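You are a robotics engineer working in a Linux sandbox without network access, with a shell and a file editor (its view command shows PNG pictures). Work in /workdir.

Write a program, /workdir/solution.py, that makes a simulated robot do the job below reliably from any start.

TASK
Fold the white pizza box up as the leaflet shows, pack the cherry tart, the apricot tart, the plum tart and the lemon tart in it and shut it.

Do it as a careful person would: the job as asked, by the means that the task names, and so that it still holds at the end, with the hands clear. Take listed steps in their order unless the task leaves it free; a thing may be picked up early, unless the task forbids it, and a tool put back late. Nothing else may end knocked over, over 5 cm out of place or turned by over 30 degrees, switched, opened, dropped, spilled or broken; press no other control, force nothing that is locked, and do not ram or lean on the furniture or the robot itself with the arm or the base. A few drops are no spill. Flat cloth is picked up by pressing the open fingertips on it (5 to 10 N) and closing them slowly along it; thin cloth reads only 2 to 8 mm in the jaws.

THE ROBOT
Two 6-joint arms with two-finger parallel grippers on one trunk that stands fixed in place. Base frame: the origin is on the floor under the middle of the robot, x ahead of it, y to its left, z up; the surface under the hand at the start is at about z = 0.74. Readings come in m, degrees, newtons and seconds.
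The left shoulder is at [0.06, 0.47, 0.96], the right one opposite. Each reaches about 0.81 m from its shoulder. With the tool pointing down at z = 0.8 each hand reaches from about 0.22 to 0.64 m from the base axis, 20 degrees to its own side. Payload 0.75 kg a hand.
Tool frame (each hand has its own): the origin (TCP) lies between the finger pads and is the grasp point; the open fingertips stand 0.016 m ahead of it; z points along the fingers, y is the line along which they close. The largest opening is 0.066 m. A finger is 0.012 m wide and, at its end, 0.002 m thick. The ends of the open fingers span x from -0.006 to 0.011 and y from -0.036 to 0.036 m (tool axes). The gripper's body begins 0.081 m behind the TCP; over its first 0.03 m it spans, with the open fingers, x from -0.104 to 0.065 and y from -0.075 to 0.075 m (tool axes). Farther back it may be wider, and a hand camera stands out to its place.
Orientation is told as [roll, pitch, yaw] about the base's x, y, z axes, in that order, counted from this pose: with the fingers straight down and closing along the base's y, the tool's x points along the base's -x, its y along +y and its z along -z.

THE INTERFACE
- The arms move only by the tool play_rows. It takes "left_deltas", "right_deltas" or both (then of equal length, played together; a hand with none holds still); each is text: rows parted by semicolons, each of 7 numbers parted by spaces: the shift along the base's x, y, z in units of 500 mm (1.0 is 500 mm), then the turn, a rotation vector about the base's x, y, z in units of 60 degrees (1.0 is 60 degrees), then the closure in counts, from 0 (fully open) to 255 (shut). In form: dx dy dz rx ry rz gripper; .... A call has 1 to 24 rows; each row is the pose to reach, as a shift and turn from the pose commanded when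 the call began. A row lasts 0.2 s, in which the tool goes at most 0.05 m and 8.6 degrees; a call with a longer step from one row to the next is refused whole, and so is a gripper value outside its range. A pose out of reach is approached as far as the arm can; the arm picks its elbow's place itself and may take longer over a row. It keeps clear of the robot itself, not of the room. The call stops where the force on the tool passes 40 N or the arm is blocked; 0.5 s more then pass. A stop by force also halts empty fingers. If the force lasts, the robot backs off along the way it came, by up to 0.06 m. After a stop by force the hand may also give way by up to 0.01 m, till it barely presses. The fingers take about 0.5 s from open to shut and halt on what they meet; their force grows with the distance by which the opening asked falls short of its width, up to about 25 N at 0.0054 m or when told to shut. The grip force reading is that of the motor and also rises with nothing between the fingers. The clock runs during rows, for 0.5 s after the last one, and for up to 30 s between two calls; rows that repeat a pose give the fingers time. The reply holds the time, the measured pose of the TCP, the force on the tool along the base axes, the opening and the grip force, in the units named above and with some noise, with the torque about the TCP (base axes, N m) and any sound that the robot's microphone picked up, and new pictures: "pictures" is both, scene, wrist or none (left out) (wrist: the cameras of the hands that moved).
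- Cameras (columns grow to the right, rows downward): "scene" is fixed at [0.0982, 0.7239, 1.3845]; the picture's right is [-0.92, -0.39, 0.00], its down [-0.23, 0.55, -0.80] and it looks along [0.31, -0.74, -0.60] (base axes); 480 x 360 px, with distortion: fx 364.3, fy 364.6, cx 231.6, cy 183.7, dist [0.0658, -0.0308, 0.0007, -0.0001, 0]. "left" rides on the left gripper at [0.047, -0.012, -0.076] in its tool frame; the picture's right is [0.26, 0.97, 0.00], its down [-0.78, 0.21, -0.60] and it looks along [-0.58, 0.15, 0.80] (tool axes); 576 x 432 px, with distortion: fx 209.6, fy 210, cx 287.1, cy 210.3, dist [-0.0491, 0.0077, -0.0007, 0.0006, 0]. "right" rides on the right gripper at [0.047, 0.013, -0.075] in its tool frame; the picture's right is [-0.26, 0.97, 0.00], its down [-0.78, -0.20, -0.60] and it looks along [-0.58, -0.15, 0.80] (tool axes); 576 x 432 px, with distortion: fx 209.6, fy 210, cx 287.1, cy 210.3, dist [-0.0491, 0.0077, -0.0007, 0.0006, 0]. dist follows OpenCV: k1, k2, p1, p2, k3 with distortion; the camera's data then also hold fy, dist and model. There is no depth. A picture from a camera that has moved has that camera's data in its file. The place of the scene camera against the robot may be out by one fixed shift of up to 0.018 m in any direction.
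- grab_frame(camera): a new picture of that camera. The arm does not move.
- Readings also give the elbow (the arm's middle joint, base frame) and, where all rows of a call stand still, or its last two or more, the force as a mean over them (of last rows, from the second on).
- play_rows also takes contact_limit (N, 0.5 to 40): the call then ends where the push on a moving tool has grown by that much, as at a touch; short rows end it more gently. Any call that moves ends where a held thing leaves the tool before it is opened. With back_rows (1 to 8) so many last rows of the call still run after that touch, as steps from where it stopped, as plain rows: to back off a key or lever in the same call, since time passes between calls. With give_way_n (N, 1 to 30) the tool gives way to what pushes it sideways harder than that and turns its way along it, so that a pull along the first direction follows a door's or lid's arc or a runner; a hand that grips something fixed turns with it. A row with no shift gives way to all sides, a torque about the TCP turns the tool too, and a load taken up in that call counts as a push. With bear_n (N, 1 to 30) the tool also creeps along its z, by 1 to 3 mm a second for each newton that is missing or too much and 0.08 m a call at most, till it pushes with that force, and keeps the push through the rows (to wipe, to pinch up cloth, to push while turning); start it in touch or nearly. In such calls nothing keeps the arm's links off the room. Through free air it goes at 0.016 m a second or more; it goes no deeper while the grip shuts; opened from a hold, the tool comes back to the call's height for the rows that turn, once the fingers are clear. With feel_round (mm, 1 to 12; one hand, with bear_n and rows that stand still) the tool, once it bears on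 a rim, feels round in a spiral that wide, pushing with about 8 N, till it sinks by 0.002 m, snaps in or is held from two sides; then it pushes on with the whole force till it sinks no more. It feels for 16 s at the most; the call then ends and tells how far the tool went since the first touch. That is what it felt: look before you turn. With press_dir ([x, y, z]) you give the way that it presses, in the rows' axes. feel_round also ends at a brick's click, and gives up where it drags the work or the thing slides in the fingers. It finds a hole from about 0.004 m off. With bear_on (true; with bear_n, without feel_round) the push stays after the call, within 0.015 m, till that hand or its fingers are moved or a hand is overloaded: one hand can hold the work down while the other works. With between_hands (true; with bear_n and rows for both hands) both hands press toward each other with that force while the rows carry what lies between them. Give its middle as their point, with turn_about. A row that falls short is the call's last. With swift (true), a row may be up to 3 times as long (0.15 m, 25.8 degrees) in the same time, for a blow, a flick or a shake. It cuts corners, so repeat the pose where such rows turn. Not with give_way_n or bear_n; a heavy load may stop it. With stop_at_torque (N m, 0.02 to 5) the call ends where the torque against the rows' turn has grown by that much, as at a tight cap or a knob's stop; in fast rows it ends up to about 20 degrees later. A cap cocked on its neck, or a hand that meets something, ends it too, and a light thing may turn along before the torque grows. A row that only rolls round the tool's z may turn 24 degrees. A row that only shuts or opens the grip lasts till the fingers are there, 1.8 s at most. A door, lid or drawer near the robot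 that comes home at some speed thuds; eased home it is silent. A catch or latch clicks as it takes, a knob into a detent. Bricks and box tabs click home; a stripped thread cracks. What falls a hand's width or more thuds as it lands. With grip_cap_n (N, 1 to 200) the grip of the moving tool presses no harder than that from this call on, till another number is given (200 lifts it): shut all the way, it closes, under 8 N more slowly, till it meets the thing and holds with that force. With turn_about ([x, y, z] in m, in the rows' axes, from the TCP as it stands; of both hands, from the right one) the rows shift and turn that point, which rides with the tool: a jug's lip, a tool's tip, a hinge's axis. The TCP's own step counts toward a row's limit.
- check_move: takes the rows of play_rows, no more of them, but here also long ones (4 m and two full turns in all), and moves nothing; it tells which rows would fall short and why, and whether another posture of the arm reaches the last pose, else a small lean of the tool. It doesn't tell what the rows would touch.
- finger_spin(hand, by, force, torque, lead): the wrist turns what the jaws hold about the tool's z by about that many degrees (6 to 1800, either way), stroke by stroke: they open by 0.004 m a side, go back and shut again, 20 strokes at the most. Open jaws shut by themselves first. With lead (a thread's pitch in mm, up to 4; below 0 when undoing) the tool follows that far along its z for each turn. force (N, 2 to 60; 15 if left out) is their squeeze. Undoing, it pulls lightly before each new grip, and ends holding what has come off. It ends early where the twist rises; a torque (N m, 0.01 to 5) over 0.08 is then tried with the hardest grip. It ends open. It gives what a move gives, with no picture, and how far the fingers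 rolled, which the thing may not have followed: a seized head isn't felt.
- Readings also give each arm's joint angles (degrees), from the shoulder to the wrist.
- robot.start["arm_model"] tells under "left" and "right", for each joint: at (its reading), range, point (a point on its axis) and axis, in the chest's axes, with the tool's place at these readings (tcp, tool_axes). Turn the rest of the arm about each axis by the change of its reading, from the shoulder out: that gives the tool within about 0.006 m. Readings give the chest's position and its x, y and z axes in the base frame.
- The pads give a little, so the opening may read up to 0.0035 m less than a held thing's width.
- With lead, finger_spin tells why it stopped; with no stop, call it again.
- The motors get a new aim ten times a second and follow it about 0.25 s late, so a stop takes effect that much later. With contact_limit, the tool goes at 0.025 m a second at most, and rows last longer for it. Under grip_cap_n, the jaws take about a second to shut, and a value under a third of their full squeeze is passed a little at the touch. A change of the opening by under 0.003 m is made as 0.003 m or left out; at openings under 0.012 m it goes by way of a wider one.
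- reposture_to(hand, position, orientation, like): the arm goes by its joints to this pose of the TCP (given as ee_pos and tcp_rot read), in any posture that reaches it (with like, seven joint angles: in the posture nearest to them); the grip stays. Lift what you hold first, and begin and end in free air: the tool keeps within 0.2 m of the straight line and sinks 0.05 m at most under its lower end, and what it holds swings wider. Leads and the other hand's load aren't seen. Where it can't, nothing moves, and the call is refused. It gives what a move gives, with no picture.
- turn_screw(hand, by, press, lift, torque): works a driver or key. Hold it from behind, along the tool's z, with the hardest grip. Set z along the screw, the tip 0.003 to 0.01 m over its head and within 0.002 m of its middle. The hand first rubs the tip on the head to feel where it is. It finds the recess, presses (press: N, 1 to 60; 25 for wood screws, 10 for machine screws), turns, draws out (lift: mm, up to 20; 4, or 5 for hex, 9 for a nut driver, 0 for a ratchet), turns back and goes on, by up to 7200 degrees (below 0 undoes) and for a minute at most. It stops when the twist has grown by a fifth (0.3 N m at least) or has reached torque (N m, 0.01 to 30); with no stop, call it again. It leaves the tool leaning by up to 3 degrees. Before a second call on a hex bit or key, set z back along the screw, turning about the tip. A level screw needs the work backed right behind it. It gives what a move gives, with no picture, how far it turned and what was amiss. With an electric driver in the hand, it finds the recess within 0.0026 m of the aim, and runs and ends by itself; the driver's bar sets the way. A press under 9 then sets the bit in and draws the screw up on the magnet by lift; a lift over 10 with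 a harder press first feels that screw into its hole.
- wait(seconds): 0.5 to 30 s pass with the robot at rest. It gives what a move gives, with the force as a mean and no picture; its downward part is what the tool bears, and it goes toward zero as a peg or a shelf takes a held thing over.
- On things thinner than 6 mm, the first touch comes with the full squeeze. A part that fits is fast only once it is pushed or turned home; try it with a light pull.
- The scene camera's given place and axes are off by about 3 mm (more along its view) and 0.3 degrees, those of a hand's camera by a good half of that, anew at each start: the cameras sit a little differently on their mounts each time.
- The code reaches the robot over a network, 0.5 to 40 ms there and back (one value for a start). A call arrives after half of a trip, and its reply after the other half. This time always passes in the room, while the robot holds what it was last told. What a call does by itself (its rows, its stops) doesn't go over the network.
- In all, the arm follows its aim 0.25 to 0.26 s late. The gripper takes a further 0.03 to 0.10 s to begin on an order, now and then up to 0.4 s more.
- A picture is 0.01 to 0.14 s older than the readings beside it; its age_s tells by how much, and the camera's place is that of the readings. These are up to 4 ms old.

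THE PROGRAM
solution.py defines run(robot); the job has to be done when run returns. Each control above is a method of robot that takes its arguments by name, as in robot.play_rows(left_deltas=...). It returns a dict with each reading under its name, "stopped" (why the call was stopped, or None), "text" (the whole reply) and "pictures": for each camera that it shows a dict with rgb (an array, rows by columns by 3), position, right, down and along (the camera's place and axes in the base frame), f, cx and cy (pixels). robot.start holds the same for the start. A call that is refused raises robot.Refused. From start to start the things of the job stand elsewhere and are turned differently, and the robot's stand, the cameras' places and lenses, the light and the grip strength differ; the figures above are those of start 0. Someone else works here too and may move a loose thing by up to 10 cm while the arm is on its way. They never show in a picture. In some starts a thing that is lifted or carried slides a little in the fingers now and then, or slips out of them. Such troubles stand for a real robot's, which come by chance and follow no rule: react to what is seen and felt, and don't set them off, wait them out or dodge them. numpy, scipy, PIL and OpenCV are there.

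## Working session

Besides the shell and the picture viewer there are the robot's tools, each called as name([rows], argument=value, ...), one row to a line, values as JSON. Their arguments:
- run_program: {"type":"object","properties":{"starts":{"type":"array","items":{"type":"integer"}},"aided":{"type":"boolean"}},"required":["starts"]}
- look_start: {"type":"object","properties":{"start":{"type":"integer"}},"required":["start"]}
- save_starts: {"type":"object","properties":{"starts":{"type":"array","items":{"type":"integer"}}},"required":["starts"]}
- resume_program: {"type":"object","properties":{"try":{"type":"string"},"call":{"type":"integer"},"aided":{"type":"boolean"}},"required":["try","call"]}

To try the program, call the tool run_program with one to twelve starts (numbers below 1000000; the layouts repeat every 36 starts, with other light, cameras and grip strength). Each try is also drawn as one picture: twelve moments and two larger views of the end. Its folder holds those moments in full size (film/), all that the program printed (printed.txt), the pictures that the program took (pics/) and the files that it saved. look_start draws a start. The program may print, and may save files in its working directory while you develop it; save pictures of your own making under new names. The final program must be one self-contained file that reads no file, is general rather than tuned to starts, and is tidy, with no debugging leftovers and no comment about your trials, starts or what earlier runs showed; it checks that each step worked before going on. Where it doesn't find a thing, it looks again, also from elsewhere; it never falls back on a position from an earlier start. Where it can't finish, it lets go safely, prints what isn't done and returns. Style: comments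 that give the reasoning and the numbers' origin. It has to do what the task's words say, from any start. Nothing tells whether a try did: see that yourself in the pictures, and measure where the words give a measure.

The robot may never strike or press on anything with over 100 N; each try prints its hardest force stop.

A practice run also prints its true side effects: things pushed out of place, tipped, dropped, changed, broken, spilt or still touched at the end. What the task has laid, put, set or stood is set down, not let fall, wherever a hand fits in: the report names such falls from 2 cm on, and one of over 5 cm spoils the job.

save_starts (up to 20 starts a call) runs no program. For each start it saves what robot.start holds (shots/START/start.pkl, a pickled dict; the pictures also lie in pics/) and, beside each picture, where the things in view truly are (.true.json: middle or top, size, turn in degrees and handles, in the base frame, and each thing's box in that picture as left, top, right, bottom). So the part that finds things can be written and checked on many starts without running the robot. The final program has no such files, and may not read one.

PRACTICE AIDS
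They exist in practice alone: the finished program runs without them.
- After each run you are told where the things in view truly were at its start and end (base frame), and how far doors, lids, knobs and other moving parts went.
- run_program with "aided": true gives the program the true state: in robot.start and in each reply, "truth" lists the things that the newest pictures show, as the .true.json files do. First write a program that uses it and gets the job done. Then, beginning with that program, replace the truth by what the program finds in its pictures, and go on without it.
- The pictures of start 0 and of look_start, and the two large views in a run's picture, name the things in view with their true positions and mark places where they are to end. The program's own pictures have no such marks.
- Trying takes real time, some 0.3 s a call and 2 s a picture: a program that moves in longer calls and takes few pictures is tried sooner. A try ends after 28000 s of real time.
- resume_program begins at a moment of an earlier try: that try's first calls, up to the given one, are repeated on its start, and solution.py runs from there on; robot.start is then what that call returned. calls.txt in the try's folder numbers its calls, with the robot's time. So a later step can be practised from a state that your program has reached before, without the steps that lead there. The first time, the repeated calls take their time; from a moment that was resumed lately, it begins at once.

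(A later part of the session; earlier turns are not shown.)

```bash
cd /workdir && cat src/p4_move.py
```

```text
# ---------------------------------------------------------------------------------------------
# Moving. Paths are laid out for the true fingertips, turned into joint angles, and sent with
# the lead that the soft joints need.

class Failed(Exception):
    """A move ended early, or a step did not have the effect that it should."""


class Refusal(Failed):
    """The robot would not begin a move."""


class Pose(NamedTuple):
    tip: np.ndarray                     # middle of the fingertips
    axes: np.ndarray
    opening: float = 0.0                # mm
    push: np.ndarray = np.zeros(3)      # force of the fingertips on the work

    def shifted(self, shift):
        return self._replace(tip=self.tip + shift)

    def raised(self, mm):
        return self._replace(tip=self.tip + UP * mm * MM, push=np.zeros(3))

    def backed(self, mm):
        return self._replace(tip=self.tip - self.axes[:, 2] * mm * MM, push=np.zeros(3))

    def opened(self, mm):
        return self._replace(opening=mm)

    def pressing(self, newtons):
        return self._replace(push=-UP * newtons)


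USUAL = np.array([45, 35, 90, 0, 50, 30]) * DEG     # elbow up, wrist unflipped, for either arm
FULL_GRIP = 200                                     # lifts the cap on the grip
FITTING = 0.6       # share of the outline in place: a right fit gives about 0.9, a wrong one under 0.5


def frame(z, y):
    """Tool axes with z as given and y as near to the given one as can be."""
    z = unit(z)
    y = unit(y - z * np.dot(y, z))
    return np.column_stack([np.cross(y, z), y, z])


def between(a, b, t):
    return a[0] + (b[0] - a[0]) * t, turn(turn_of(b[1] @ a[1].T) * t) @ a[1]


def steps_apart(a, b, stride, swing):
    return max(np.linalg.norm(b[0] - a[0]) / stride, np.linalg.norm(turn_of(b[1] @ a[1].T)) / swing)


class Hand:
    """The moves of one hand. Lengths are in millimetres, angles in degrees."""

    def __init__(self, rig, name):
        self.rig, self.name, self.world, self.arm = rig, name, rig.world, rig.world.arms[name]
        self.side = 1 if name == "left" else -1
        self.level = 0.0                # how much too high the fingertips read, found by touch
        self.bias = np.zeros(3)         # see guide
        self.pin = 0                    # N with which it pins the box to the table
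        self.tart = None                # name of the tart that it holds

    @property
    def width(self):
        return self.arm.width / MM

    @property
    def height(self):
        return (self.arm.tip_pose()[0][2] - TABLE) / MM - self.level

    def here(self):
        return Pose(*self.arm.tip_pose(), self.arm.opening)

    def pose(self, x, y, z, lean=0.0, opening=0.0, crosswise=False):
        """A pose in the box's frame; with a lean the fingers point toward the lid's end.

        The jaws close along y, or crosswise along x with the camera on the hand's own side.
        """
        world = self.world
        across = world.towards(self.side, 0) if crosswise else world.towards(0, world.sense)
        return Pose(world.at(x, y, z + self.level), frame(world.towards(0, sin(lean), -cos(lean)), across), opening)

    def reaching(self, point, z, lean, opening=0.0):
        """A pose over a point of the table with the fingers leaning straight away from the shoulder."""
        away = unit(np.r_[point[:2] - self.arm.chain.point[0][:2], 0])
        return Pose(np.r_[point[:2], TABLE + (z + self.level) * MM],
                    frame(away * sin(lean) - UP * cos(lean), np.cross(UP, away)), opening)

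    def posture(self, pose):
        """Joint angles for a pose, as near to the usual ones as can be; None if out of reach."""
        solutions = [self.arm.joints_for(pose.tip, pose.axes, USUAL + [0, 0, 0, 0, 0, roll * DEG]) for roll in (0, -90, 90)]
        return min((q for q, miss in solutions if miss < MM), key=lambda q: np.abs(q - USUAL).sum(), default=None)

    def ease(self, pose, wrist=8):
        """Degrees to spare from a stretched elbow, where the joints' friction alone reads as
        40 N, and from a straight wrist, where the arm can't follow a row."""
        q = self.posture(pose)
        return -90 if q is None else min(q[2] / DEG - 55, q[4] / DEG - wrist, 6)

    def best_lean(self, *spots, wrist=8):
        """The lean nearest to 15 degrees that is easy at all these (point, height)."""
        return max((15, 20, 10, 26, 4, 32, 38, 45), key=lambda lean: min(self.ease(self.reaching(*spot, lean), wrist) for spot in spots))

    def track(self, path, stride):
        """(joint angles, opening, push) for each row along straight lines through the poses."""
        arm = self.arm
        q, last, rows = arm.goal, Pose(*arm.tip_pose(arm.goal), push=arm.push), []
        for pose in path:
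            change = pose.push - last.push
            parts = int(max(steps_apart(last, pose, stride * MM, min(6, 0.7 * stride) * DEG), np.linalg.norm(change) / 6)) + 1
            for k in range(1, parts + 1):
                q, miss = arm.joints_for(*between(last, pose, k / parts), q)
                if miss > MM:
                    raise Failed(f"a pose is out of the {self.name} hand's reach")
                rows.append((q, pose.opening, last.push + change * k / parts))
            last = pose
        return rows

    def move(self, *path, stride=30, cap=None):
        """Go through the poses, stride at most in a row; cap limits the grip from now on."""
        self.rig.move({self: path}, stride, cap)

    def arrive(self, *path, stride=30):
        """Move through free air, and take what the joints fell short by into their lead."""
        self.move(*path, stride=stride)
        self.arm.learn()
        self.bias = np.zeros(3)

    def guide(self, *path, stride=8, gain=(0.6, 0.5)):
        """Move against the card's spring. What the hand misses its aim by, level and upright,
        goes into its next move with these gains."""
        self.move(*[pose.shifted(self.bias) for pose in path], stride=stride)
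        self.bias = self.bias + (path[-1].tip - self.here().tip) * np.repeat(gain, (2, 1))

    def rise(self, z):
        """Straight up, or drawing in toward the shoulder where the arm would stretch."""
        if self.height < z - 15:
            above = self.here().raised(z - self.height)
            inward = unit(np.r_[self.arm.chain.point[0][:2] - above.tip[:2], 0])
            for way in range(0, 101, 20):
                pose = above.shifted(inward * way * MM)
                q, miss = self.arm.joints_for(pose.tip, pose.axes, self.arm.q)
                if miss < MM and q[2] > min(self.arm.q[2], 45 * DEG):
                    break
            self.move(pose)

    def fly(self, pose):
        """Go by the joints to a pose high up; afterwards the commanded pose is known exactly.
        The robot finds no way while the hands are close, so then they draw apart first."""
        self.rise(min(110, (pose.tip[2] - TABLE) / MM))
        for _ in range(2):
            try:
                return self.reposture(pose)
            except Refusal:
                for hand in self.rig.hands.values():
                    if not hand.pin:
                        hand.rise(self.world.top() + 40)
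                        hand.move(hand.here().raised(15).shifted(np.array([0, hand.side * 0.05, 0])))
        self.reposture(pose)

    def reposture(self, pose):
        self.world.forget_play(self.arm)
        arm, q = self.arm, self.posture(pose)
        if q is None:
            raise Failed(f"a pose is out of the {self.name} hand's reach")
        way = np.clip((q - arm.q) / (0.3 * DEG), -1, 1)
        p, R = arm.chain.forward(q + arm.lead(q, way))[:2]
        reply = self.rig.call("reposture_to", hand=self.name, position=p.tolist(), like=np.degrees(np.insert(q, 2, 0)).tolist(),
                              orientation=Rotation.from_matrix(R @ DOWNWARD).as_euler("xyz", degrees=True).tolist())
        arm.goal, arm.way, arm.sent, arm.push = q, way, (p, R), np.zeros(3)
        self.rig.check(reply, [self])

    def park(self):
        """Wait out at the side, high over the tarts and looking down on them."""
        self.rise(self.world.top() + 50)
        self.fly(self.reaching(np.array([0.43, self.side * 0.43]), 260, 0))

    def withdraw(self):
        """Let go of whatever is held or pressed, and draw back along the fingers. They open
        fully, the lower one staying at its height: a wall canted between them would hang on."""
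        here, opening = self.here(), FULL_WIDTH if self.width > 1 else 0
        path = [here.opened(width).raised(abs(here.axes[2, 1]) * max(width - self.width, 0) / 2)
                for width in np.linspace(self.width, opening, 5)[1:]]
        pose, self.pin, self.tart = path[-1], 0, None
        self.move(*path, pose, pose.raised(3), stride=10, cap=FULL_GRIP)
        if self.height < 90:
            self.move(pose.raised(3).backed(45), stride=15)
            self.rise(110)

    def hold(self, x, y, lean, newtons):
        """Pin the box's floor to the table with the shut fingertips."""
        if self.pin:
            return
        self.fly(self.pose(x, y, 120, lean))
        self.arrive(self.pose(x, y, 70, lean), self.pose(x, y, 13, lean))
        self.move(self.pose(x, y, CARD / MM, lean).pressing(6), stride=5)
        self.move(self.here().pressing(newtons), stride=5)
        self.pin = newtons

    def unhold(self):
        if self.pin:
            self.pin = 0
            self.move(self.here(), self.here().raised(100), stride=20)


class Rig:
    """Both hands, the cameras, and what they have shown."""

    def __init__(self, robot):
        self.robot = robot
        self.world = World(robot.start)
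        self.hands = {name: Hand(self, name) for name in HANDS}
        self.tarts = {}                 # name -> (middle, its spread)
        self.clicks = 0
        self.setbacks = 0               # failed tries at the step in hand
        self.edge = 0.0                 # x at which the table begins

    def call(self, control, **arguments):
        try:
            reply = getattr(self.robot, control)(**arguments)
        except self.robot.Refused as refusal:
            raise Refusal(f"the robot refused a move: {refusal}") from None
        for arm in self.world.arms.values():
            arm.read(reply)
        self.clicks += str(reply.get("heard")).count("click")
        return reply

    def check(self, reply, moved):
        """Raise Failed if the call was cut short; False if only the card has slid from the fingers.

        A stop slackens both arms, so a hand that pins the box has to press anew.
        """
        if not reply["stopped"] and "out of reach" not in reply["text"]:
            return True
        harmless = "left the tool" in str(reply["stopped"]) and not any(hand.tart for hand in moved)
        for hand in self.hands.values():
            if hand in moved or reply["stopped"]:
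                (hand.arm.slacken if harmless and hand in moved else hand.arm.halt)(np.array(reply[hand.name + "_wrist_force"]))
        for hand in self.hands.values():
            if hand.pin and hand not in moved:
                hand.move(hand.here().pressing(hand.pin), stride=5)
        if not harmless:
            raise Failed(reply["stopped"] or "a row fell short")
        return False

    def move(self, paths, stride=30, cap=None):
        """Play the paths (hand -> poses) together; the shorter one waits at its end.

        Each joint is led by its friction while it turns. The lead is taken back in two last
        rows, so that a hand at rest presses with just what its lag is worth.
        """
        tracks = {hand: hand.track(path, stride) for hand, path in paths.items()}
        for hand in tracks:
            hand.arm.way = np.zeros(6)
        rows = [{hand: hand.arm.command(*track[min(i, len(track) - 1)], gliding=i <= len(track)) for hand, track in tracks.items()}
                for i in range(max(map(len, tracks.values())) + 2)]
        while rows:
            rows = self.play(rows, cap)

    def play(self, aims, cap):
        """Make one call toward these aims (hand -> place, axes, opening); return those left over."""
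        last, rows = {hand: hand.arm.sent for hand in aims[0]}, []
        for aim in aims:
            parts = int(max(steps_apart(last[hand], aim[hand], 0.048, 8.3 * DEG) for hand in aim)) + 1
            rows += [{hand: (*between(last[hand], aim[hand], k / parts), aim[hand][2]) for hand in aim} for k in range(1, parts + 1)]
            last = aim
        arguments, count = {} if cap is None else {"grip_cap_n": cap}, min(len(rows), 24)
        for hand in last:
            p0, R0 = hand.arm.sent
            arguments[hand.name + "_deltas"] = "; ".join(
                " ".join(f"{v:.6f}" for v in np.r_[(p - p0) / 0.5, turn_of(R @ R0.T) / (60 * DEG)])
                + f" {np.clip(255 * (1 - opening / FULL_WIDTH), 0, 255):.0f}" for p, R, opening in (row[hand] for row in rows[:count]))
        reply = self.call("play_rows", **arguments)
        for hand in last:
            hand.arm.sent = rows[count - 1][hand][:2]
        if self.check(reply, last):
            return rows[count:]
        stop = re.search(r"row (\d+)", reply["stopped"])
        return rows[min(int(stop[1]) if stop else count, len(rows) - 1):]

    def views(self, *cameras):
        return [self.world.view(name, self.robot.grab_frame(camera=name)["pictures"][name]) for name in cameras]

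    def note_tarts(self, views):
        """A sighting replaces what is known if it is sharper, or if the tart has plainly moved.
        From afar two fillings may look alike; of two names for one place the sharper one counts."""
        if any(hand.tart for hand in self.hands.values()):
            return                      # it would be taken for one on the table beyond it
        for view in views:
            for name, (middle, spread) in find_tarts(view).items():
                rivals = [other for other, (place, _) in self.tarts.items() if other != name and np.linalg.norm(place - middle) < 35 * MM]
                known, doubt = self.tarts.get(name, (middle, np.inf))
                if (spread < doubt or np.linalg.norm(middle - known) > 2 * (spread + doubt)) and all(
                        spread < self.tarts[other][1] for other in rivals):
                    self.tarts[name] = middle, spread
                    for other in rivals:
                        del self.tarts[other]

    def fit_best(self, views, doubts, enough=1.0):
        """Fit what is believed to the views, anew after each of these ways of doubting it, until
        a fit is good enough. Keep the best one if it is a right one, and tell whether it is."""
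        world, fits = self.world, []
        x, P = world.x.copy(), world.P.copy()
        for doubt in doubts:
            world.x[:], world.P = x, P.copy()
            doubt()
            fits.append((world.fit(views), world.x.copy(), world.P))
            if fits[-1][0] > enough:
                break
        share, *best = max(fits, key=lambda fit: fit[0])
        world.x[:], world.P = best if share > FITTING else (x, P)
        for view in views:
            world.aim(view)
        if share > FITTING:
            self.note_tarts(views)
        return share > FITTING

    def observe(self, *cameras, earlier=(), slid=4):
        """Take pictures and correct what is believed, by them and by views taken just before;
        slid is how far the box is expected to have slid since it was last seen (mm)."""
        views = [*earlier, *self.views(*cameras)]
        doubts = [(slid, 0, 0), (3 * slid, 0, 0)] + [(2 * slid, x * slid, y * slid) for x, y in ((0, 3), (0, -3), (3, 0), (-3, 0))]
        if not self.fit_best(views, [partial(self.world.loosen, *doubt) for doubt in doubts], 0.84):
            raise Failed("the box is not where it was")
        return views

    def locate(self, views, guesses, shift):
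        """Whether the box is found within about shift (mm) of one of the guesses (x, y, yaw)."""
        return self.fit_best(views, [partial(self.world.place, *guess, shift, 3) for guess in guesses])
```

```bash
cd /workdir && cat src/z_dbg.py && cat w/calls.py && cat w/lib.py && ls runs/137_start113 runs/137_start113/film
```

```text
# ======== development only ========
import sys, pickle, time, traceback, os, glob, json, copy
np.set_printoptions(precision=1, suppress=True, linewidth=220)
CFG = json.load(open('/workdir/cfg.json'))
TRUE = {'front': 'front wall', 'top': 'wall top', 'inner': 'inner wall', 'back': 'back wall', 'lid': 'lid', 'flap': 'lid flap'}
def true_name(n, sense):
    if n in TRUE: return 'white pizza box ' + TRUE[n]
    lr = 'right' if (n[-1] == '+') == (sense > 0) else 'left'
    return 'white pizza box %s %s' % (lr, n[:-1].replace('wing', 'lid wing'))
def short(n): return n.replace('front ear', 'fe').replace('back ear', 'be')
class Proxy:
    def __init__(s, robot):
        s._r = robot; s.start = robot.start; s.Refused = robot.Refused; s.log = []; s.truth = {}; s.job = None; s.base = 0; s.pics = 0
        s.time = robot.start.get('time', 0); s.last = robot.start; s.seen(robot.start)
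    def seen(s, rep):
        s.fresh = set()
        for t in rep.get('truth') or []:
            s.truth[t['name']] = t; s.fresh.add(t['name'])
    def n(s): return s.base + len(s.log)
    def __getattr__(s, name):
        def call(**kw):
            where = [f.name for f in traceback.extract_stack()[:-1] if f.name not in ('move', 'play', 'call', 'arrive', 'guide', 'views', '<listcomp>', 'prepared', 'attempt', 'run', '<lambda>', 'dbg_observe')][-2:]
            try: rep = getattr(s._r, name)(**kw)
            except Exception as e:
                s.log.append({'name': name, 'args': kw, 'rep': {}, 'refused': str(e), 'tag': where[-1]}); print('REFUSED', name, str(e)[:300]); raise
            s.log.append({'name': name, 'args': kw, 'rep': rep, 'tag': '/'.join(where)})
            W = s.job.world
            s.log[-1]['state'] = dict(x=W.x.copy(), P=W.P.astype(np.float32) if rep.get('pictures') else None, level={h: s.job.hands[h].level for h in HANDS}, goal={h: a.goal.copy() for h, a in W.arms.items()})
            if rep.get('pictures'): s.seen(rep); s.pics += 1
            if 'left_ee_pos' in rep: s.last = rep
            if rep.get('stopped'): print(s.n(), 'STOPPED', where, rep['stopped'][:110])
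            for line in rep.get('text', '').split('\n'):
                if 'heard' in line.lower() or 'reach' in line: print(s.n(), 'TEXT', where, line[:200])
            if name == 'play_rows' and where[-1] in CFG.get('peek', []):
                cam = 'right' if 'right_deltas' in kw else 'left'
                pic = s._r.grab_frame(camera='right' if where[-1] == 'tuck_flap' else cam); s.log.append({'name': 'grab_frame', 'args': {}, 'rep': pic, 'tag': 'peek', 'state': s.log[-1]['state']}); s.seen(pic)
                print(s.n() - 1, 'peek', where[-1], 'w%.1f f%.1f' % (rep[cam + '_width'] / MM, rep[cam + '_finger_force']), ' '.join('%s=%.0f' % (short(n), a) for n, a in true_angles(s).items() if true_name(n, W.sense) in s.fresh and a > 3 and not (W.locked and n in LOCKED_FOLDS)), np.array(s.truth.get('white pizza box wall top', {}).get('centre', [0, 0]))[:2] / MM)
            return rep
        return call
def true_angles(P):
    return {n: P.truth[true_name(n, P.job.world.sense)]['now'] for n in NAMES[1:] if true_name(n, P.job.world.sense) in P.truth}
def state_text(P, before):
    W = P.job.world; b = P.truth.get('white pizza box'); A = true_angles(P); txt = 'box %.0f %.0f %.1f' % (*W.x[PLACE][:2] / MM, W.x[YAW] / DEG)
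    if b: txt += ' err %.1f %.1f %.1f' % (*(W.x[PLACE][:2] - b['centre'][:2]) / MM, (W.x[YAW] / DEG - b['yaw'] + 180) % 360 - 180)
    for k, n in enumerate(NAMES[1:], 1):
        if before[k] > 3.5 or n in A and abs(A[n] - W.angle(n)) > 4:
            txt += ' %s=%.1f~%.0f' % (short(n), W.angle(n), W.doubt(n)) + ('(%s%.1f)' % ('' if true_name(n, W.sense) in P.fresh else '?', A[n]) if n in A else '')
    return txt
_fit = World.fit
def dbg_fit(self, views):
    before = np.sqrt(np.diag(self.P)[FOLDS]) / DEG; q = _fit(self, views); P = PROXY
    print(P.n(), ' ', P.log[-1]['tag'] if P.log else '', ''.join(v.arm.name[0] if v.arm else 's' for v in views), 'q%.2f' % q, state_text(P, before), 'play %.2f' % max(np.abs(a.errors[PLAY]).max() / DEG for a in self.arms.values()))
    return q
World.fit = dbg_fit
_sight = World.sight_fingertips
def dbg_sight(self, view):
    e = view.arm.errors[EYE_SHIFT].copy(); ok = _sight(self, view); print('   tips', view.arm.name, ok, e / MM, '->', view.arm.errors[EYE_SHIFT] / MM); return ok
World.sight_fingertips = dbg_sight
def run(robot):
    global PROXY
    sys.stdout = open('out.txt', 'w', buffering=1); t0 = time.time()
    P = PROXY = Proxy(robot); checks = {}; first = 0
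    if 'arm_model' not in robot.start or robot.start.get('time', 0) > 0:
        run_dir, first = CFG['resume']
        c = pickle.load(open(sorted(glob.glob('/workdir/runs/%s*' % run_dir))[0] + '/checks.pkl', 'rb'))[first]
        P.start = c['start']; job = Job(P); P.base = c['call']; P.truth = {**c['truth'], **P.truth}
        job.world.x[:], job.world.P = c['x'], c['P']
        for k in ('tarts', 'clicks', 'packed'): setattr(job, k, c[k])
        for h, hand in job.hands.items():
            hand.level, hand.bias = c['hands'][h][:2]; hand.pin = c['hands'][h][2] if len(c['hands'][h]) > 2 else round(-c['arms'][h]['push'][2])
            for k, v in c['arms'][h].items(): setattr(hand.arm, k, v)
        start = c['start']; job.edge = c.get('edge', 0.0); job.sides_raised = first > 3; job.world.calibrated = True
        if job.clicks and first > 6: job.world.lock()
    else:
        job = Job(P); start = {k: v for k, v in robot.start.items() if k != 'pictures'}
    P.job = job
    try:
        for k, (what, step) in enumerate(job.steps()):
            if k < first: continue
            checks[k] = copy.deepcopy(dict(call=P.n(), start=start, x=job.world.x, P=job.world.P, tarts=job.tarts, clicks=job.clicks, packed=job.packed, edge=job.edge, truth=P.truth,
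                hands={h: (v.level, v.bias, v.pin) for h, v in job.hands.items()}, arms={h: {f: getattr(a, f) for f in ('goal', 'sent', 'way', 'trim', 'opening', 'push', 'q', 'reading', 'width')} for h, a in job.world.arms.items()}))
            print('== STEP', k, what, 'call', P.n(), 't%.0f' % P.last.get('time', 0), 'real %.0f' % (time.time() - t0), 'level %.1f %.1f' % tuple(h.level for h in job.hands.values()), 'edge %.3f' % job.edge if k == 1 else '')
            if k >= CFG['until']: break
            if not job.attempt(what, step, CFG['tries']): print('GAVE UP'); break
        else:
            print('DONE', P.n(), 'pics', P.pics, 'real %.0f' % (time.time() - t0), {short(n): round(a) for n, a in true_angles(P).items()}); job.finish()
    except Exception: print(traceback.format_exc())
    finally:
        pickle.dump({'start': robot.start, 'log': P.log, 'base': P.base}, open('log.pkl', 'wb')); pickle.dump(checks, open('checks.pkl', 'wb'))
exec(open('/workdir/w/lib.py').read())
D=load(sys.argv[1]); a,b,h=int(sys.argv[2]),int(sys.argv[3]),sys.argv[4]
np.set_printoptions(precision=1)
for n in range(a,b+1):
    e=D['log'][n-D.get('base',0)-1]; r=e['rep']
    if e['name']=='grab_frame':
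        T={t['name']:t for t in r.get('truth',[])}; bx=T.get('white pizza box')
        print(n,'pic',list(r['pictures']),np.array(bx['centre'])/MM if bx else '',bx['yaw'] if bx else ''); continue
    if e['name']=='play_rows' and h+'_deltas' not in e['args']: continue
    W=world_at(D,n); p,R=W.arms[h].tip_pose()
    print(n,e['tag'],'rows',len(e['args'].get(h+'_deltas','').split(';')),'cap',e['args'].get('grip_cap_n'),'tip',W.local(p),'z',np.round(W.box_axes().T@R[:,2],2),'w%.1f f%.1f'%(r[h+'_width']/MM,r[h+'_finger_force']),'F',np.array(r[h+'_wrist_force']),(r['stopped'] or '')[11:60])
import glob,pickle,json,time,sys
src=''.join(open(f).read() for f in sorted(glob.glob('/workdir/src/p[1-6]_*.py')))
exec(compile(src,'parts','exec'))
np.set_printoptions(precision=2, suppress=True, linewidth=200)
def shot(s):
    S=pickle.load(open(f'/workdir/shots/{s}/start.pkl','rb')); T={}
    for f in glob.glob(f'/workdir/shots/{s}/pics/*.true.json'):
        for t in json.load(open(f))['things']: T[t['name']]=t
    return S,T
def load(run):
    d=sorted(glob.glob('/workdir/runs/%s*'%run))[0]; D=pickle.load(open(d+'/log.pkl','rb')); D['dir']=d
    if 'arm_model' not in D['start'] or D.get('base'):
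        D['start0']=next(iter(pickle.load(open(d+'/checks.pkl','rb')).values()))['start']
    else: D['start0']=D['start']
    return D
def world_at(D,n):
    """World with the state that was logged at absolute call n, and arms as last read."""
    L=D['log']; i=n-D.get('base',0)-1
    W=World(D['start0']); st=L[i]['state']; W.x[:]=st["x"]; W.calibrated=True
    if st['P'] is not None: W.P=st['P'].astype(float); W.P=(W.P+W.P.T)/2+1e-12*np.eye(len(W.P))
    rep=next((e['rep'] for e in L[i::-1] if 'left_ee_pos' in e['rep']),D['start'])
    for h,a in W.arms.items(): a.read(rep)
    return W
def views_at(D,W,*ns):
    return [W.view(k,p) for n in ns for k,p in D['log'][n-D.get('base',0)-1]['rep']['pictures'].items()]
def draw(W,v,sc=2,frames=None):
    im=(255*(np.clip(v.rgb,0,255)/255)**0.75).astype(np.uint8)[:,:,::-1]; im=cv2.resize(im,None,fx=sc,fy=sc,interpolation=cv2.INTER_CUBIC)
    m=W.marks_in(v,frames or W.frames(),np.ones(len(MARK_PANEL),bool))
    for p,c,b,s in zip(m['pixels'],m['clear'],m['band'],m['sure']):
        cv2.circle(im,tuple(np.round((p+0.5)*sc-0.5).astype(int)),1,(0,255,0) if c else (0,128,255) if b else (255,0,255) if s else (255,128,0),-1)
    return im
runs/137_start113:
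calls.txt
checks.pkl
film
film.png
log.pkl
out.txt
pics
printed.txt
solution.py

runs/137_start113/film:
00_0s.png
01_84s.png
02_345s.png
03_626s.png
04_955s.png
05_1198s.png
06_1398s.png
07_1460s.png
08_1537s.png
09_1626s.png
10_1729s.png
11_1784s.png
```

```bash
cd /workdir && awk '/== STEP 16/{f=1} f' runs/137_start113/out.txt | head -60 | cut -c1-220; python3 w/calls.py 137_start113 695 730 left | cut -c1-220
```

```text
== STEP 16 shutting the lid call 694 t1194 real 748 level 0.8 1.3 
699   shut/observe sr q1.00 box 413 -43 -3.2 err -0.5 -0.2 -0.2 flap=56.2~2(51.8) play 0.14
706   lower_lid/observe sr q0.81 box 414 -46 -3.1 err -0.4 26.1 -1.1 lid=62.0~2(49.9) flap=20.9~2(51.6) be-=85.6~2(90.0) play 0.13
706   lower_lid/observe sr q0.83 box 413 -47 -3.1 err -0.5 24.5 -1.1 lid=60.2~2(49.9) flap=19.9~1(51.6) be-=85.6~2(90.0) play 0.20
706   lower_lid/observe sr q0.39 box 414 -28 -2.6 err 0.1 44.2 -0.6 lid=60.8~4(49.9) flap=48.0~13(51.6) be-=85.6~2(90.0) play 0.14
706   lower_lid/observe sr q0.86 box 413 -48 -3.2 err -0.6 24.3 -1.2 lid=60.1~2(49.9) flap=19.9~1(51.6) be-=85.6~2(90.0) play 0.21
721 STOPPED ['close_lid', 'tuck_flap'] stopped in row 3 (left hand): the force on the tool passed its limit at 40 N (the readings are from after the 
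While tucking the flap in: stopped in row 3 (left hand): the force on the tool passed its limit at 40 N (the readings are from after the stop); the commanded pose is now the measured one.
726   lid_is_down/observe slr q0.61 box 416 -49 -3.0 err -0.5 24.9 -0.0 lid=80.0~15(45.6) flap=60.0~18(50.1) be-=85.6~2(90.0) play 0.21
726   lid_is_down/observe slr q0.61 box 417 -49 -3.1 err -0.4 24.8 -0.1 lid=80.0~15(45.6) flap=60.0~18(50.1) be-=85.6~2(90.0) play 0.21
726   lid_is_down/observe slr q0.32 box 417 -31 -2.2 err 0.3 42.8 0.8 lid=80.0~15(45.6) flap=60.0~18(50.1) be-=85.6~2(90.0) play 0.22
726   lid_is_down/observe slr q0.95 box 415 -74 -3.2 err -1.7 0.3 -0.2 lid=49.2~1(45.6) flap=44.4~2(50.1) be-=85.7~2(90.0) play 0.18
742 STOPPED ['close_lid', 'tuck_flap'] stopped in row 5 (left hand): the force on the tool passed its limit at 40 N (the readings are from after the 
While tucking the flap in: stopped in row 5 (left hand): the force on the tool passed its limit at 40 N (the readings are from after the stop); the commanded pose is now the measured one.
747   lid_is_down/observe slr q0.62 box 421 -76 -3.9 err 0.0 25.6 0.1 lid=80.0~15(45.5) flap=60.0~18(57.1) be-=85.7~2(89.9) play 0.19
747   lid_is_down/observe slr q0.62 box 421 -77 -4.0 err 0.2 25.4 0.0 lid=80.0~15(45.5) flap=60.0~18(57.1) be-=85.7~2(89.9) play 0.19
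747   lid_is_down/observe slr q0.31 box 422 -57 -3.3 err 1.3 44.6 0.7 lid=80.0~15(45.5) flap=60.0~18(57.1) be-=85.7~2(89.9) play 0.18
747   lid_is_down/observe slr q0.96 box 419 -102 -4.1 err -2.0 0.5 -0.1 lid=48.1~1(45.5) flap=43.9~3(57.1) play 0.14
757 STOPPED ['close_lid', 'tuck_flap'] stopped in row 3 (left hand): the force on the tool passed its limit at 40 N (the readings are from after the 
While tucking the flap in: stopped in row 3 (left hand): the force on the tool passed its limit at 40 N (the readings are from after the stop); the commanded pose is now the measured one.
762   lid_is_down/observe slr q0.62 box 426 -110 -5.2 err -0.8 27.0 -0.2 back=88.0~2(83.9) lid=80.0~15(41.8) flap=60.0~18(68.3) play 0.13
762   lid_is_down/observe slr q0.63 box 426 -110 -5.4 err -0.7 26.8 -0.4 back=88.0~2(83.9) lid=80.0~15(41.8) flap=60.0~18(68.3) play 0.15
762   lid_is_down/observe slr q0.25 box 430 -87 -2.3 err 2.6 49.6 2.7 back=88.0~2(83.9) lid=80.0~15(41.8) flap=60.0~18(68.3) play 0.15
762   lid_is_down/observe slr q0.94 box 426 -135 -5.4 err -1.5 2.1 -0.4 lid=47.5~1(41.8) flap=79.2~1(68.3) play 0.14
While shutting the lid: a pose is out of the left hand's reach.
791   <module>/find_box_again slr q0.96 box 432 -148 -7.4 err -2.8 3.5 -0.4 back=50.2~1(?83.9) lid=42.2~1(42.6) flap=69.5~4(70.7) play 0.10
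791   <module>/find_box_again slr q0.96 box 433 -150 -7.5 err -1.9 1.5 -0.5 back=50.0~1(?83.9) lid=42.4~1(42.6) flap=69.5~4(70.7) play 0.12
795   shut/observe sr q0.90 box 432 -147 -7.6 err -2.6 3.5 -0.6 back=49.8~1(?83.9) flap=70.0~4(70.7) play 0.12
806   lower_sprung_lid/observe sr q1.00 box 433 -147 -7.2 err -3.3 3.8 -0.2 lid=62.5~2(61.7) flap=66.9~2(70.6) play 0.13
While tucking the flap in: a pose is out of the left hand's reach.
While shutting the lid: a pose is out of the left hand's reach.
828   <module>/find_box_again slr q0.90 box 433 -149 -7.3 err -2.8 3.5 -0.3 back=49.9~1(49.8) lid=42.3~2(42.6) flap=64.7~4(70.8) play 0.11
828   <module>/find_box_again slr q0.90 box 433 -149 -7.3 err -2.7 3.3 -0.3 back=49.9~1(49.8) lid=42.3~2(42.6) flap=64.7~4(70.8) play 0.11
832   shut/observe sr q0.91 box 433 -148 -7.3 err -2.8 3.8 -0.3 flap=65.5~4(70.8) play 0.12
843   lower_sprung_lid/observe sr q1.00 box 433 -149 -7.1 err -3.2 4.7 -0.1 lid=63.2~2(62.3) flap=66.6~2(70.7) play 0.09
While tucking the flap in: a pose is out of the left hand's reach.
While shutting the lid: a pose is out of the left hand's reach.
865   <module>/find_box_again slr q0.91 box 433 -150 -7.0 err -2.8 3.5 0.0 back=50.0~2(49.7) lid=42.1~2(42.5) flap=70.8~4(70.8) play 0.10
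865   <module>/find_box_again slr q0.91 box 433 -150 -7.0 err -2.6 3.6 0.0 back=50.0~2(49.7) lid=42.1~2(42.5) flap=70.8~4(70.8) play 0.10
869   shut/observe sr q0.91 box 433 -150 -7.0 err -2.7 3.8 -0.0 flap=71.1~3(70.8) play 0.11
880   lower_sprung_lid/observe sr q0.99 box 433 -151 -6.8 err -3.2 4.0 0.2 lid=63.8~2(63.0) flap=67.3~2(70.7) play 0.09
While tucking the flap in: a pose is out of the left hand's reach.
While shutting the lid: a pose is out of the left hand's reach.
902   <module>/find_box_again slr q0.93 box 434 -152 -6.5 err -2.5 3.8 -0.5 back=49.5~2(50.3) lid=44.9~2(43.6) flap=45.6~4(70.8) play 0.12
902   <module>/find_box_again slr q0.93 box 434 -152 -6.5 err -2.4 3.7 -0.5 back=49.5~2(50.3) lid=44.9~2(43.6) flap=45.6~4(70.8) play 0.12
906   shut/observe sr q0.90 box 434 -152 -6.5 err -2.2 4.1 -0.5 flap=47.2~3(70.8) play 0.12
917   lower_sprung_lid/observe sr q0.99 box 433 -153 -6.5 err -3.0 4.7 -0.5 lid=62.5~2(62.5) flap=68.0~2(70.7) play 0.08
While tucking the flap in: a pose is out of the left hand's reach.
While shutting the lid: a pose is out of the left hand's reach.
939   <module>/find_box_again slr q0.90 box 434 -155 -6.4 err -2.1 3.3 -0.4 back=50.1~2(50.3) lid=46.9~2(43.7) flap=22.8~4(70.8) play 0.15
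939   <module>/find_box_again slr q0.91 box 434 -155 -6.4 err -2.1 3.1 -0.4 back=49.8~2(50.3) lid=45.9~2(43.7) flap=25.6~4(70.8) play 0.14
943   shut/observe sr q0.88 box 434 -155 -6.4 err -2.1 3.4 -0.4 flap=27.1~4(70.8) play 0.15
954   lower_sprung_lid/observe sr q0.99 box 433 -155 -6.2 err -2.9 4.6 -0.2 lid=63.5~2(63.5) flap=68.3~2(70.7) play 0.06
While tucking the flap in: a pose is out of the left hand's reach.
While shutting the lid: a pose is out of the left hand's reach.
976   <module>/find_box_again slr q0.91 box 434 -157 -6.0 err -2.2 3.2 -0.0 back=49.7~2(50.6) lid=46.6~2(43.8) flap=27.5~4(70.8) play 0.13
976   <module>/find_box_again slr q0.91 box 434 -157 -6.0 err -2.1 3.2 -0.0 back=49.7~2(50.6) lid=46.6~2(43.8) flap=27.5~4(70.8) play 0.13
980   shut/observe sr q0.87 box 434 -156 -6.1 err -2.2 3.5 -0.1 flap=28.9~4(70.8) play 0.13
991   lower_sprung_lid/observe sr q1.00 box 434 -158 -6.2 err -3.2 4.9 -0.2 lid=65.1~2(66.1) flap=68.6~3(70.7) play 0.07
While tucking the flap in: a pose is out of the left hand's reach.
696 fly/reposture rows 1 cap None tip [-50.  487.3 209.7] z [ 0.2 -0.  -1. ] w59.8 f0.0 F [0.6 0.7 0.1] 
698 pic ['scene'] [414. -43. 741.] -3.0
699 pic ['right'] [414. -43. 741.] -3.0
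700 fly/reposture rows 1 cap None tip [  1.5 376.7 239.2] z [ 0.  -0.8 -0.6] w59.8 f0.1 F [-12.7  -2.9  -0.7] 
701 lower_lid/get_behind_lid rows 9 cap None tip [  1.1 334.1  82.2] z [ 0.  -0.8 -0.6] w25.9 f0.2 F [ 5.4  0.9 -1.6] 
702 lower_lid/get_behind_lid rows 6 cap 200 tip [ -0.7 286.4  84.4] z [-0.  -0.8 -0.6] w0.0 f26.1 F [-5.   0.8  0.2] 
703 shut/lower_lid rows 24 cap None tip [ -0.5  98.1 206. ] z [-0.  -0.6 -0.8] w0.0 f25.6 F [-4.3  3.8 -3.7] 
704 shut/lower_lid rows 22 cap None tip [ -0.3  33.5 100.8] z [ 0.  -0.2 -1. ] w65.8 f0.1 F [-2.  -0.1  0.3] 
705 pic ['scene'] [414. -72. 741.] -2.0
706 pic ['right'] [414. -72. 741.] -2.0
707 shut/lower_lid rows 10 cap None tip [ 1.4 73.5 73.4] z [ 0.  -0.2 -1. ] w65.8 f0.1 F [-1.4  1.5  2.4] 
709 close_lid/tuck_flap rows 7 cap None tip [ 0.9 69.1 59.1] z [ 0.  -0.6 -0.8] w65.8 f0.2 F [ 4.1 -2.6  3.6] 
710 close_lid/tuck_flap rows 3 cap None tip [ 0.5 69.6 56. ] z [ 0.  -0.6 -0.8] w66.0 f0.1 F [ 3.8 -1.1  1.7] 
717 close_lid/tuck_flap rows 5 cap None tip [ 2.2 72.9 58.5] z [ 0.  -0.5 -0.9] w65.8 f0.0 F [-5.1  9.2 14.2] 
718 close_lid/tuck_flap rows 3 cap None tip [ 2.6 72.8 58.6] z [ 0.  -0.5 -0.9] w65.8 f0.0 F [-7.  11.6 17.4] 
719 close_lid/tuck_flap rows 3 cap None tip [ 3.3 72.6 58.5] z [ 0.  -0.5 -0.9] w66.0 f0.7 F [-12.1  15.7  18.9] 
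720 close_lid/tuck_flap rows 3 cap None tip [ 3.6 72.5 58.4] z [ 0.  -0.5 -0.9] w66.0 f0.9 F [ 3.5  2.5 21.9] 
721 close_lid/tuck_flap rows 3 cap None tip [ 3.5 71.7 58.5] z [ 0.  -0.5 -0.9] w66.0 f0.6 F [ 0.  -1.2  2.4] row 3 (left hand): the force on the tool passed i
723 shut/close_lid rows 7 cap None tip [ 2.1 77.4 70.3] z [ 0.  -0.2 -1. ] w65.8 f0.0 F [-4.6  6.  -2.8] 
724 pic ['scene'] [417. -74. 741.] -3.0
725 pic ['left'] [417. -74. 741.] -3.0
726 pic ['right'] [417. -74. 741.] -3.0
728 close_lid/tuck_flap rows 7 cap None tip [ 1.3 70.2 59.1] z [ 0.  -0.6 -0.8] w65.8 f0.0 F [0.6 0.9 1.8] 
729 close_lid/tuck_flap rows 3 cap None tip [ 1.2 69.5 56.1] z [ 0.  -0.6 -0.8] w66.0 f0.7 F [10.9 -8.6  0.4] 
```

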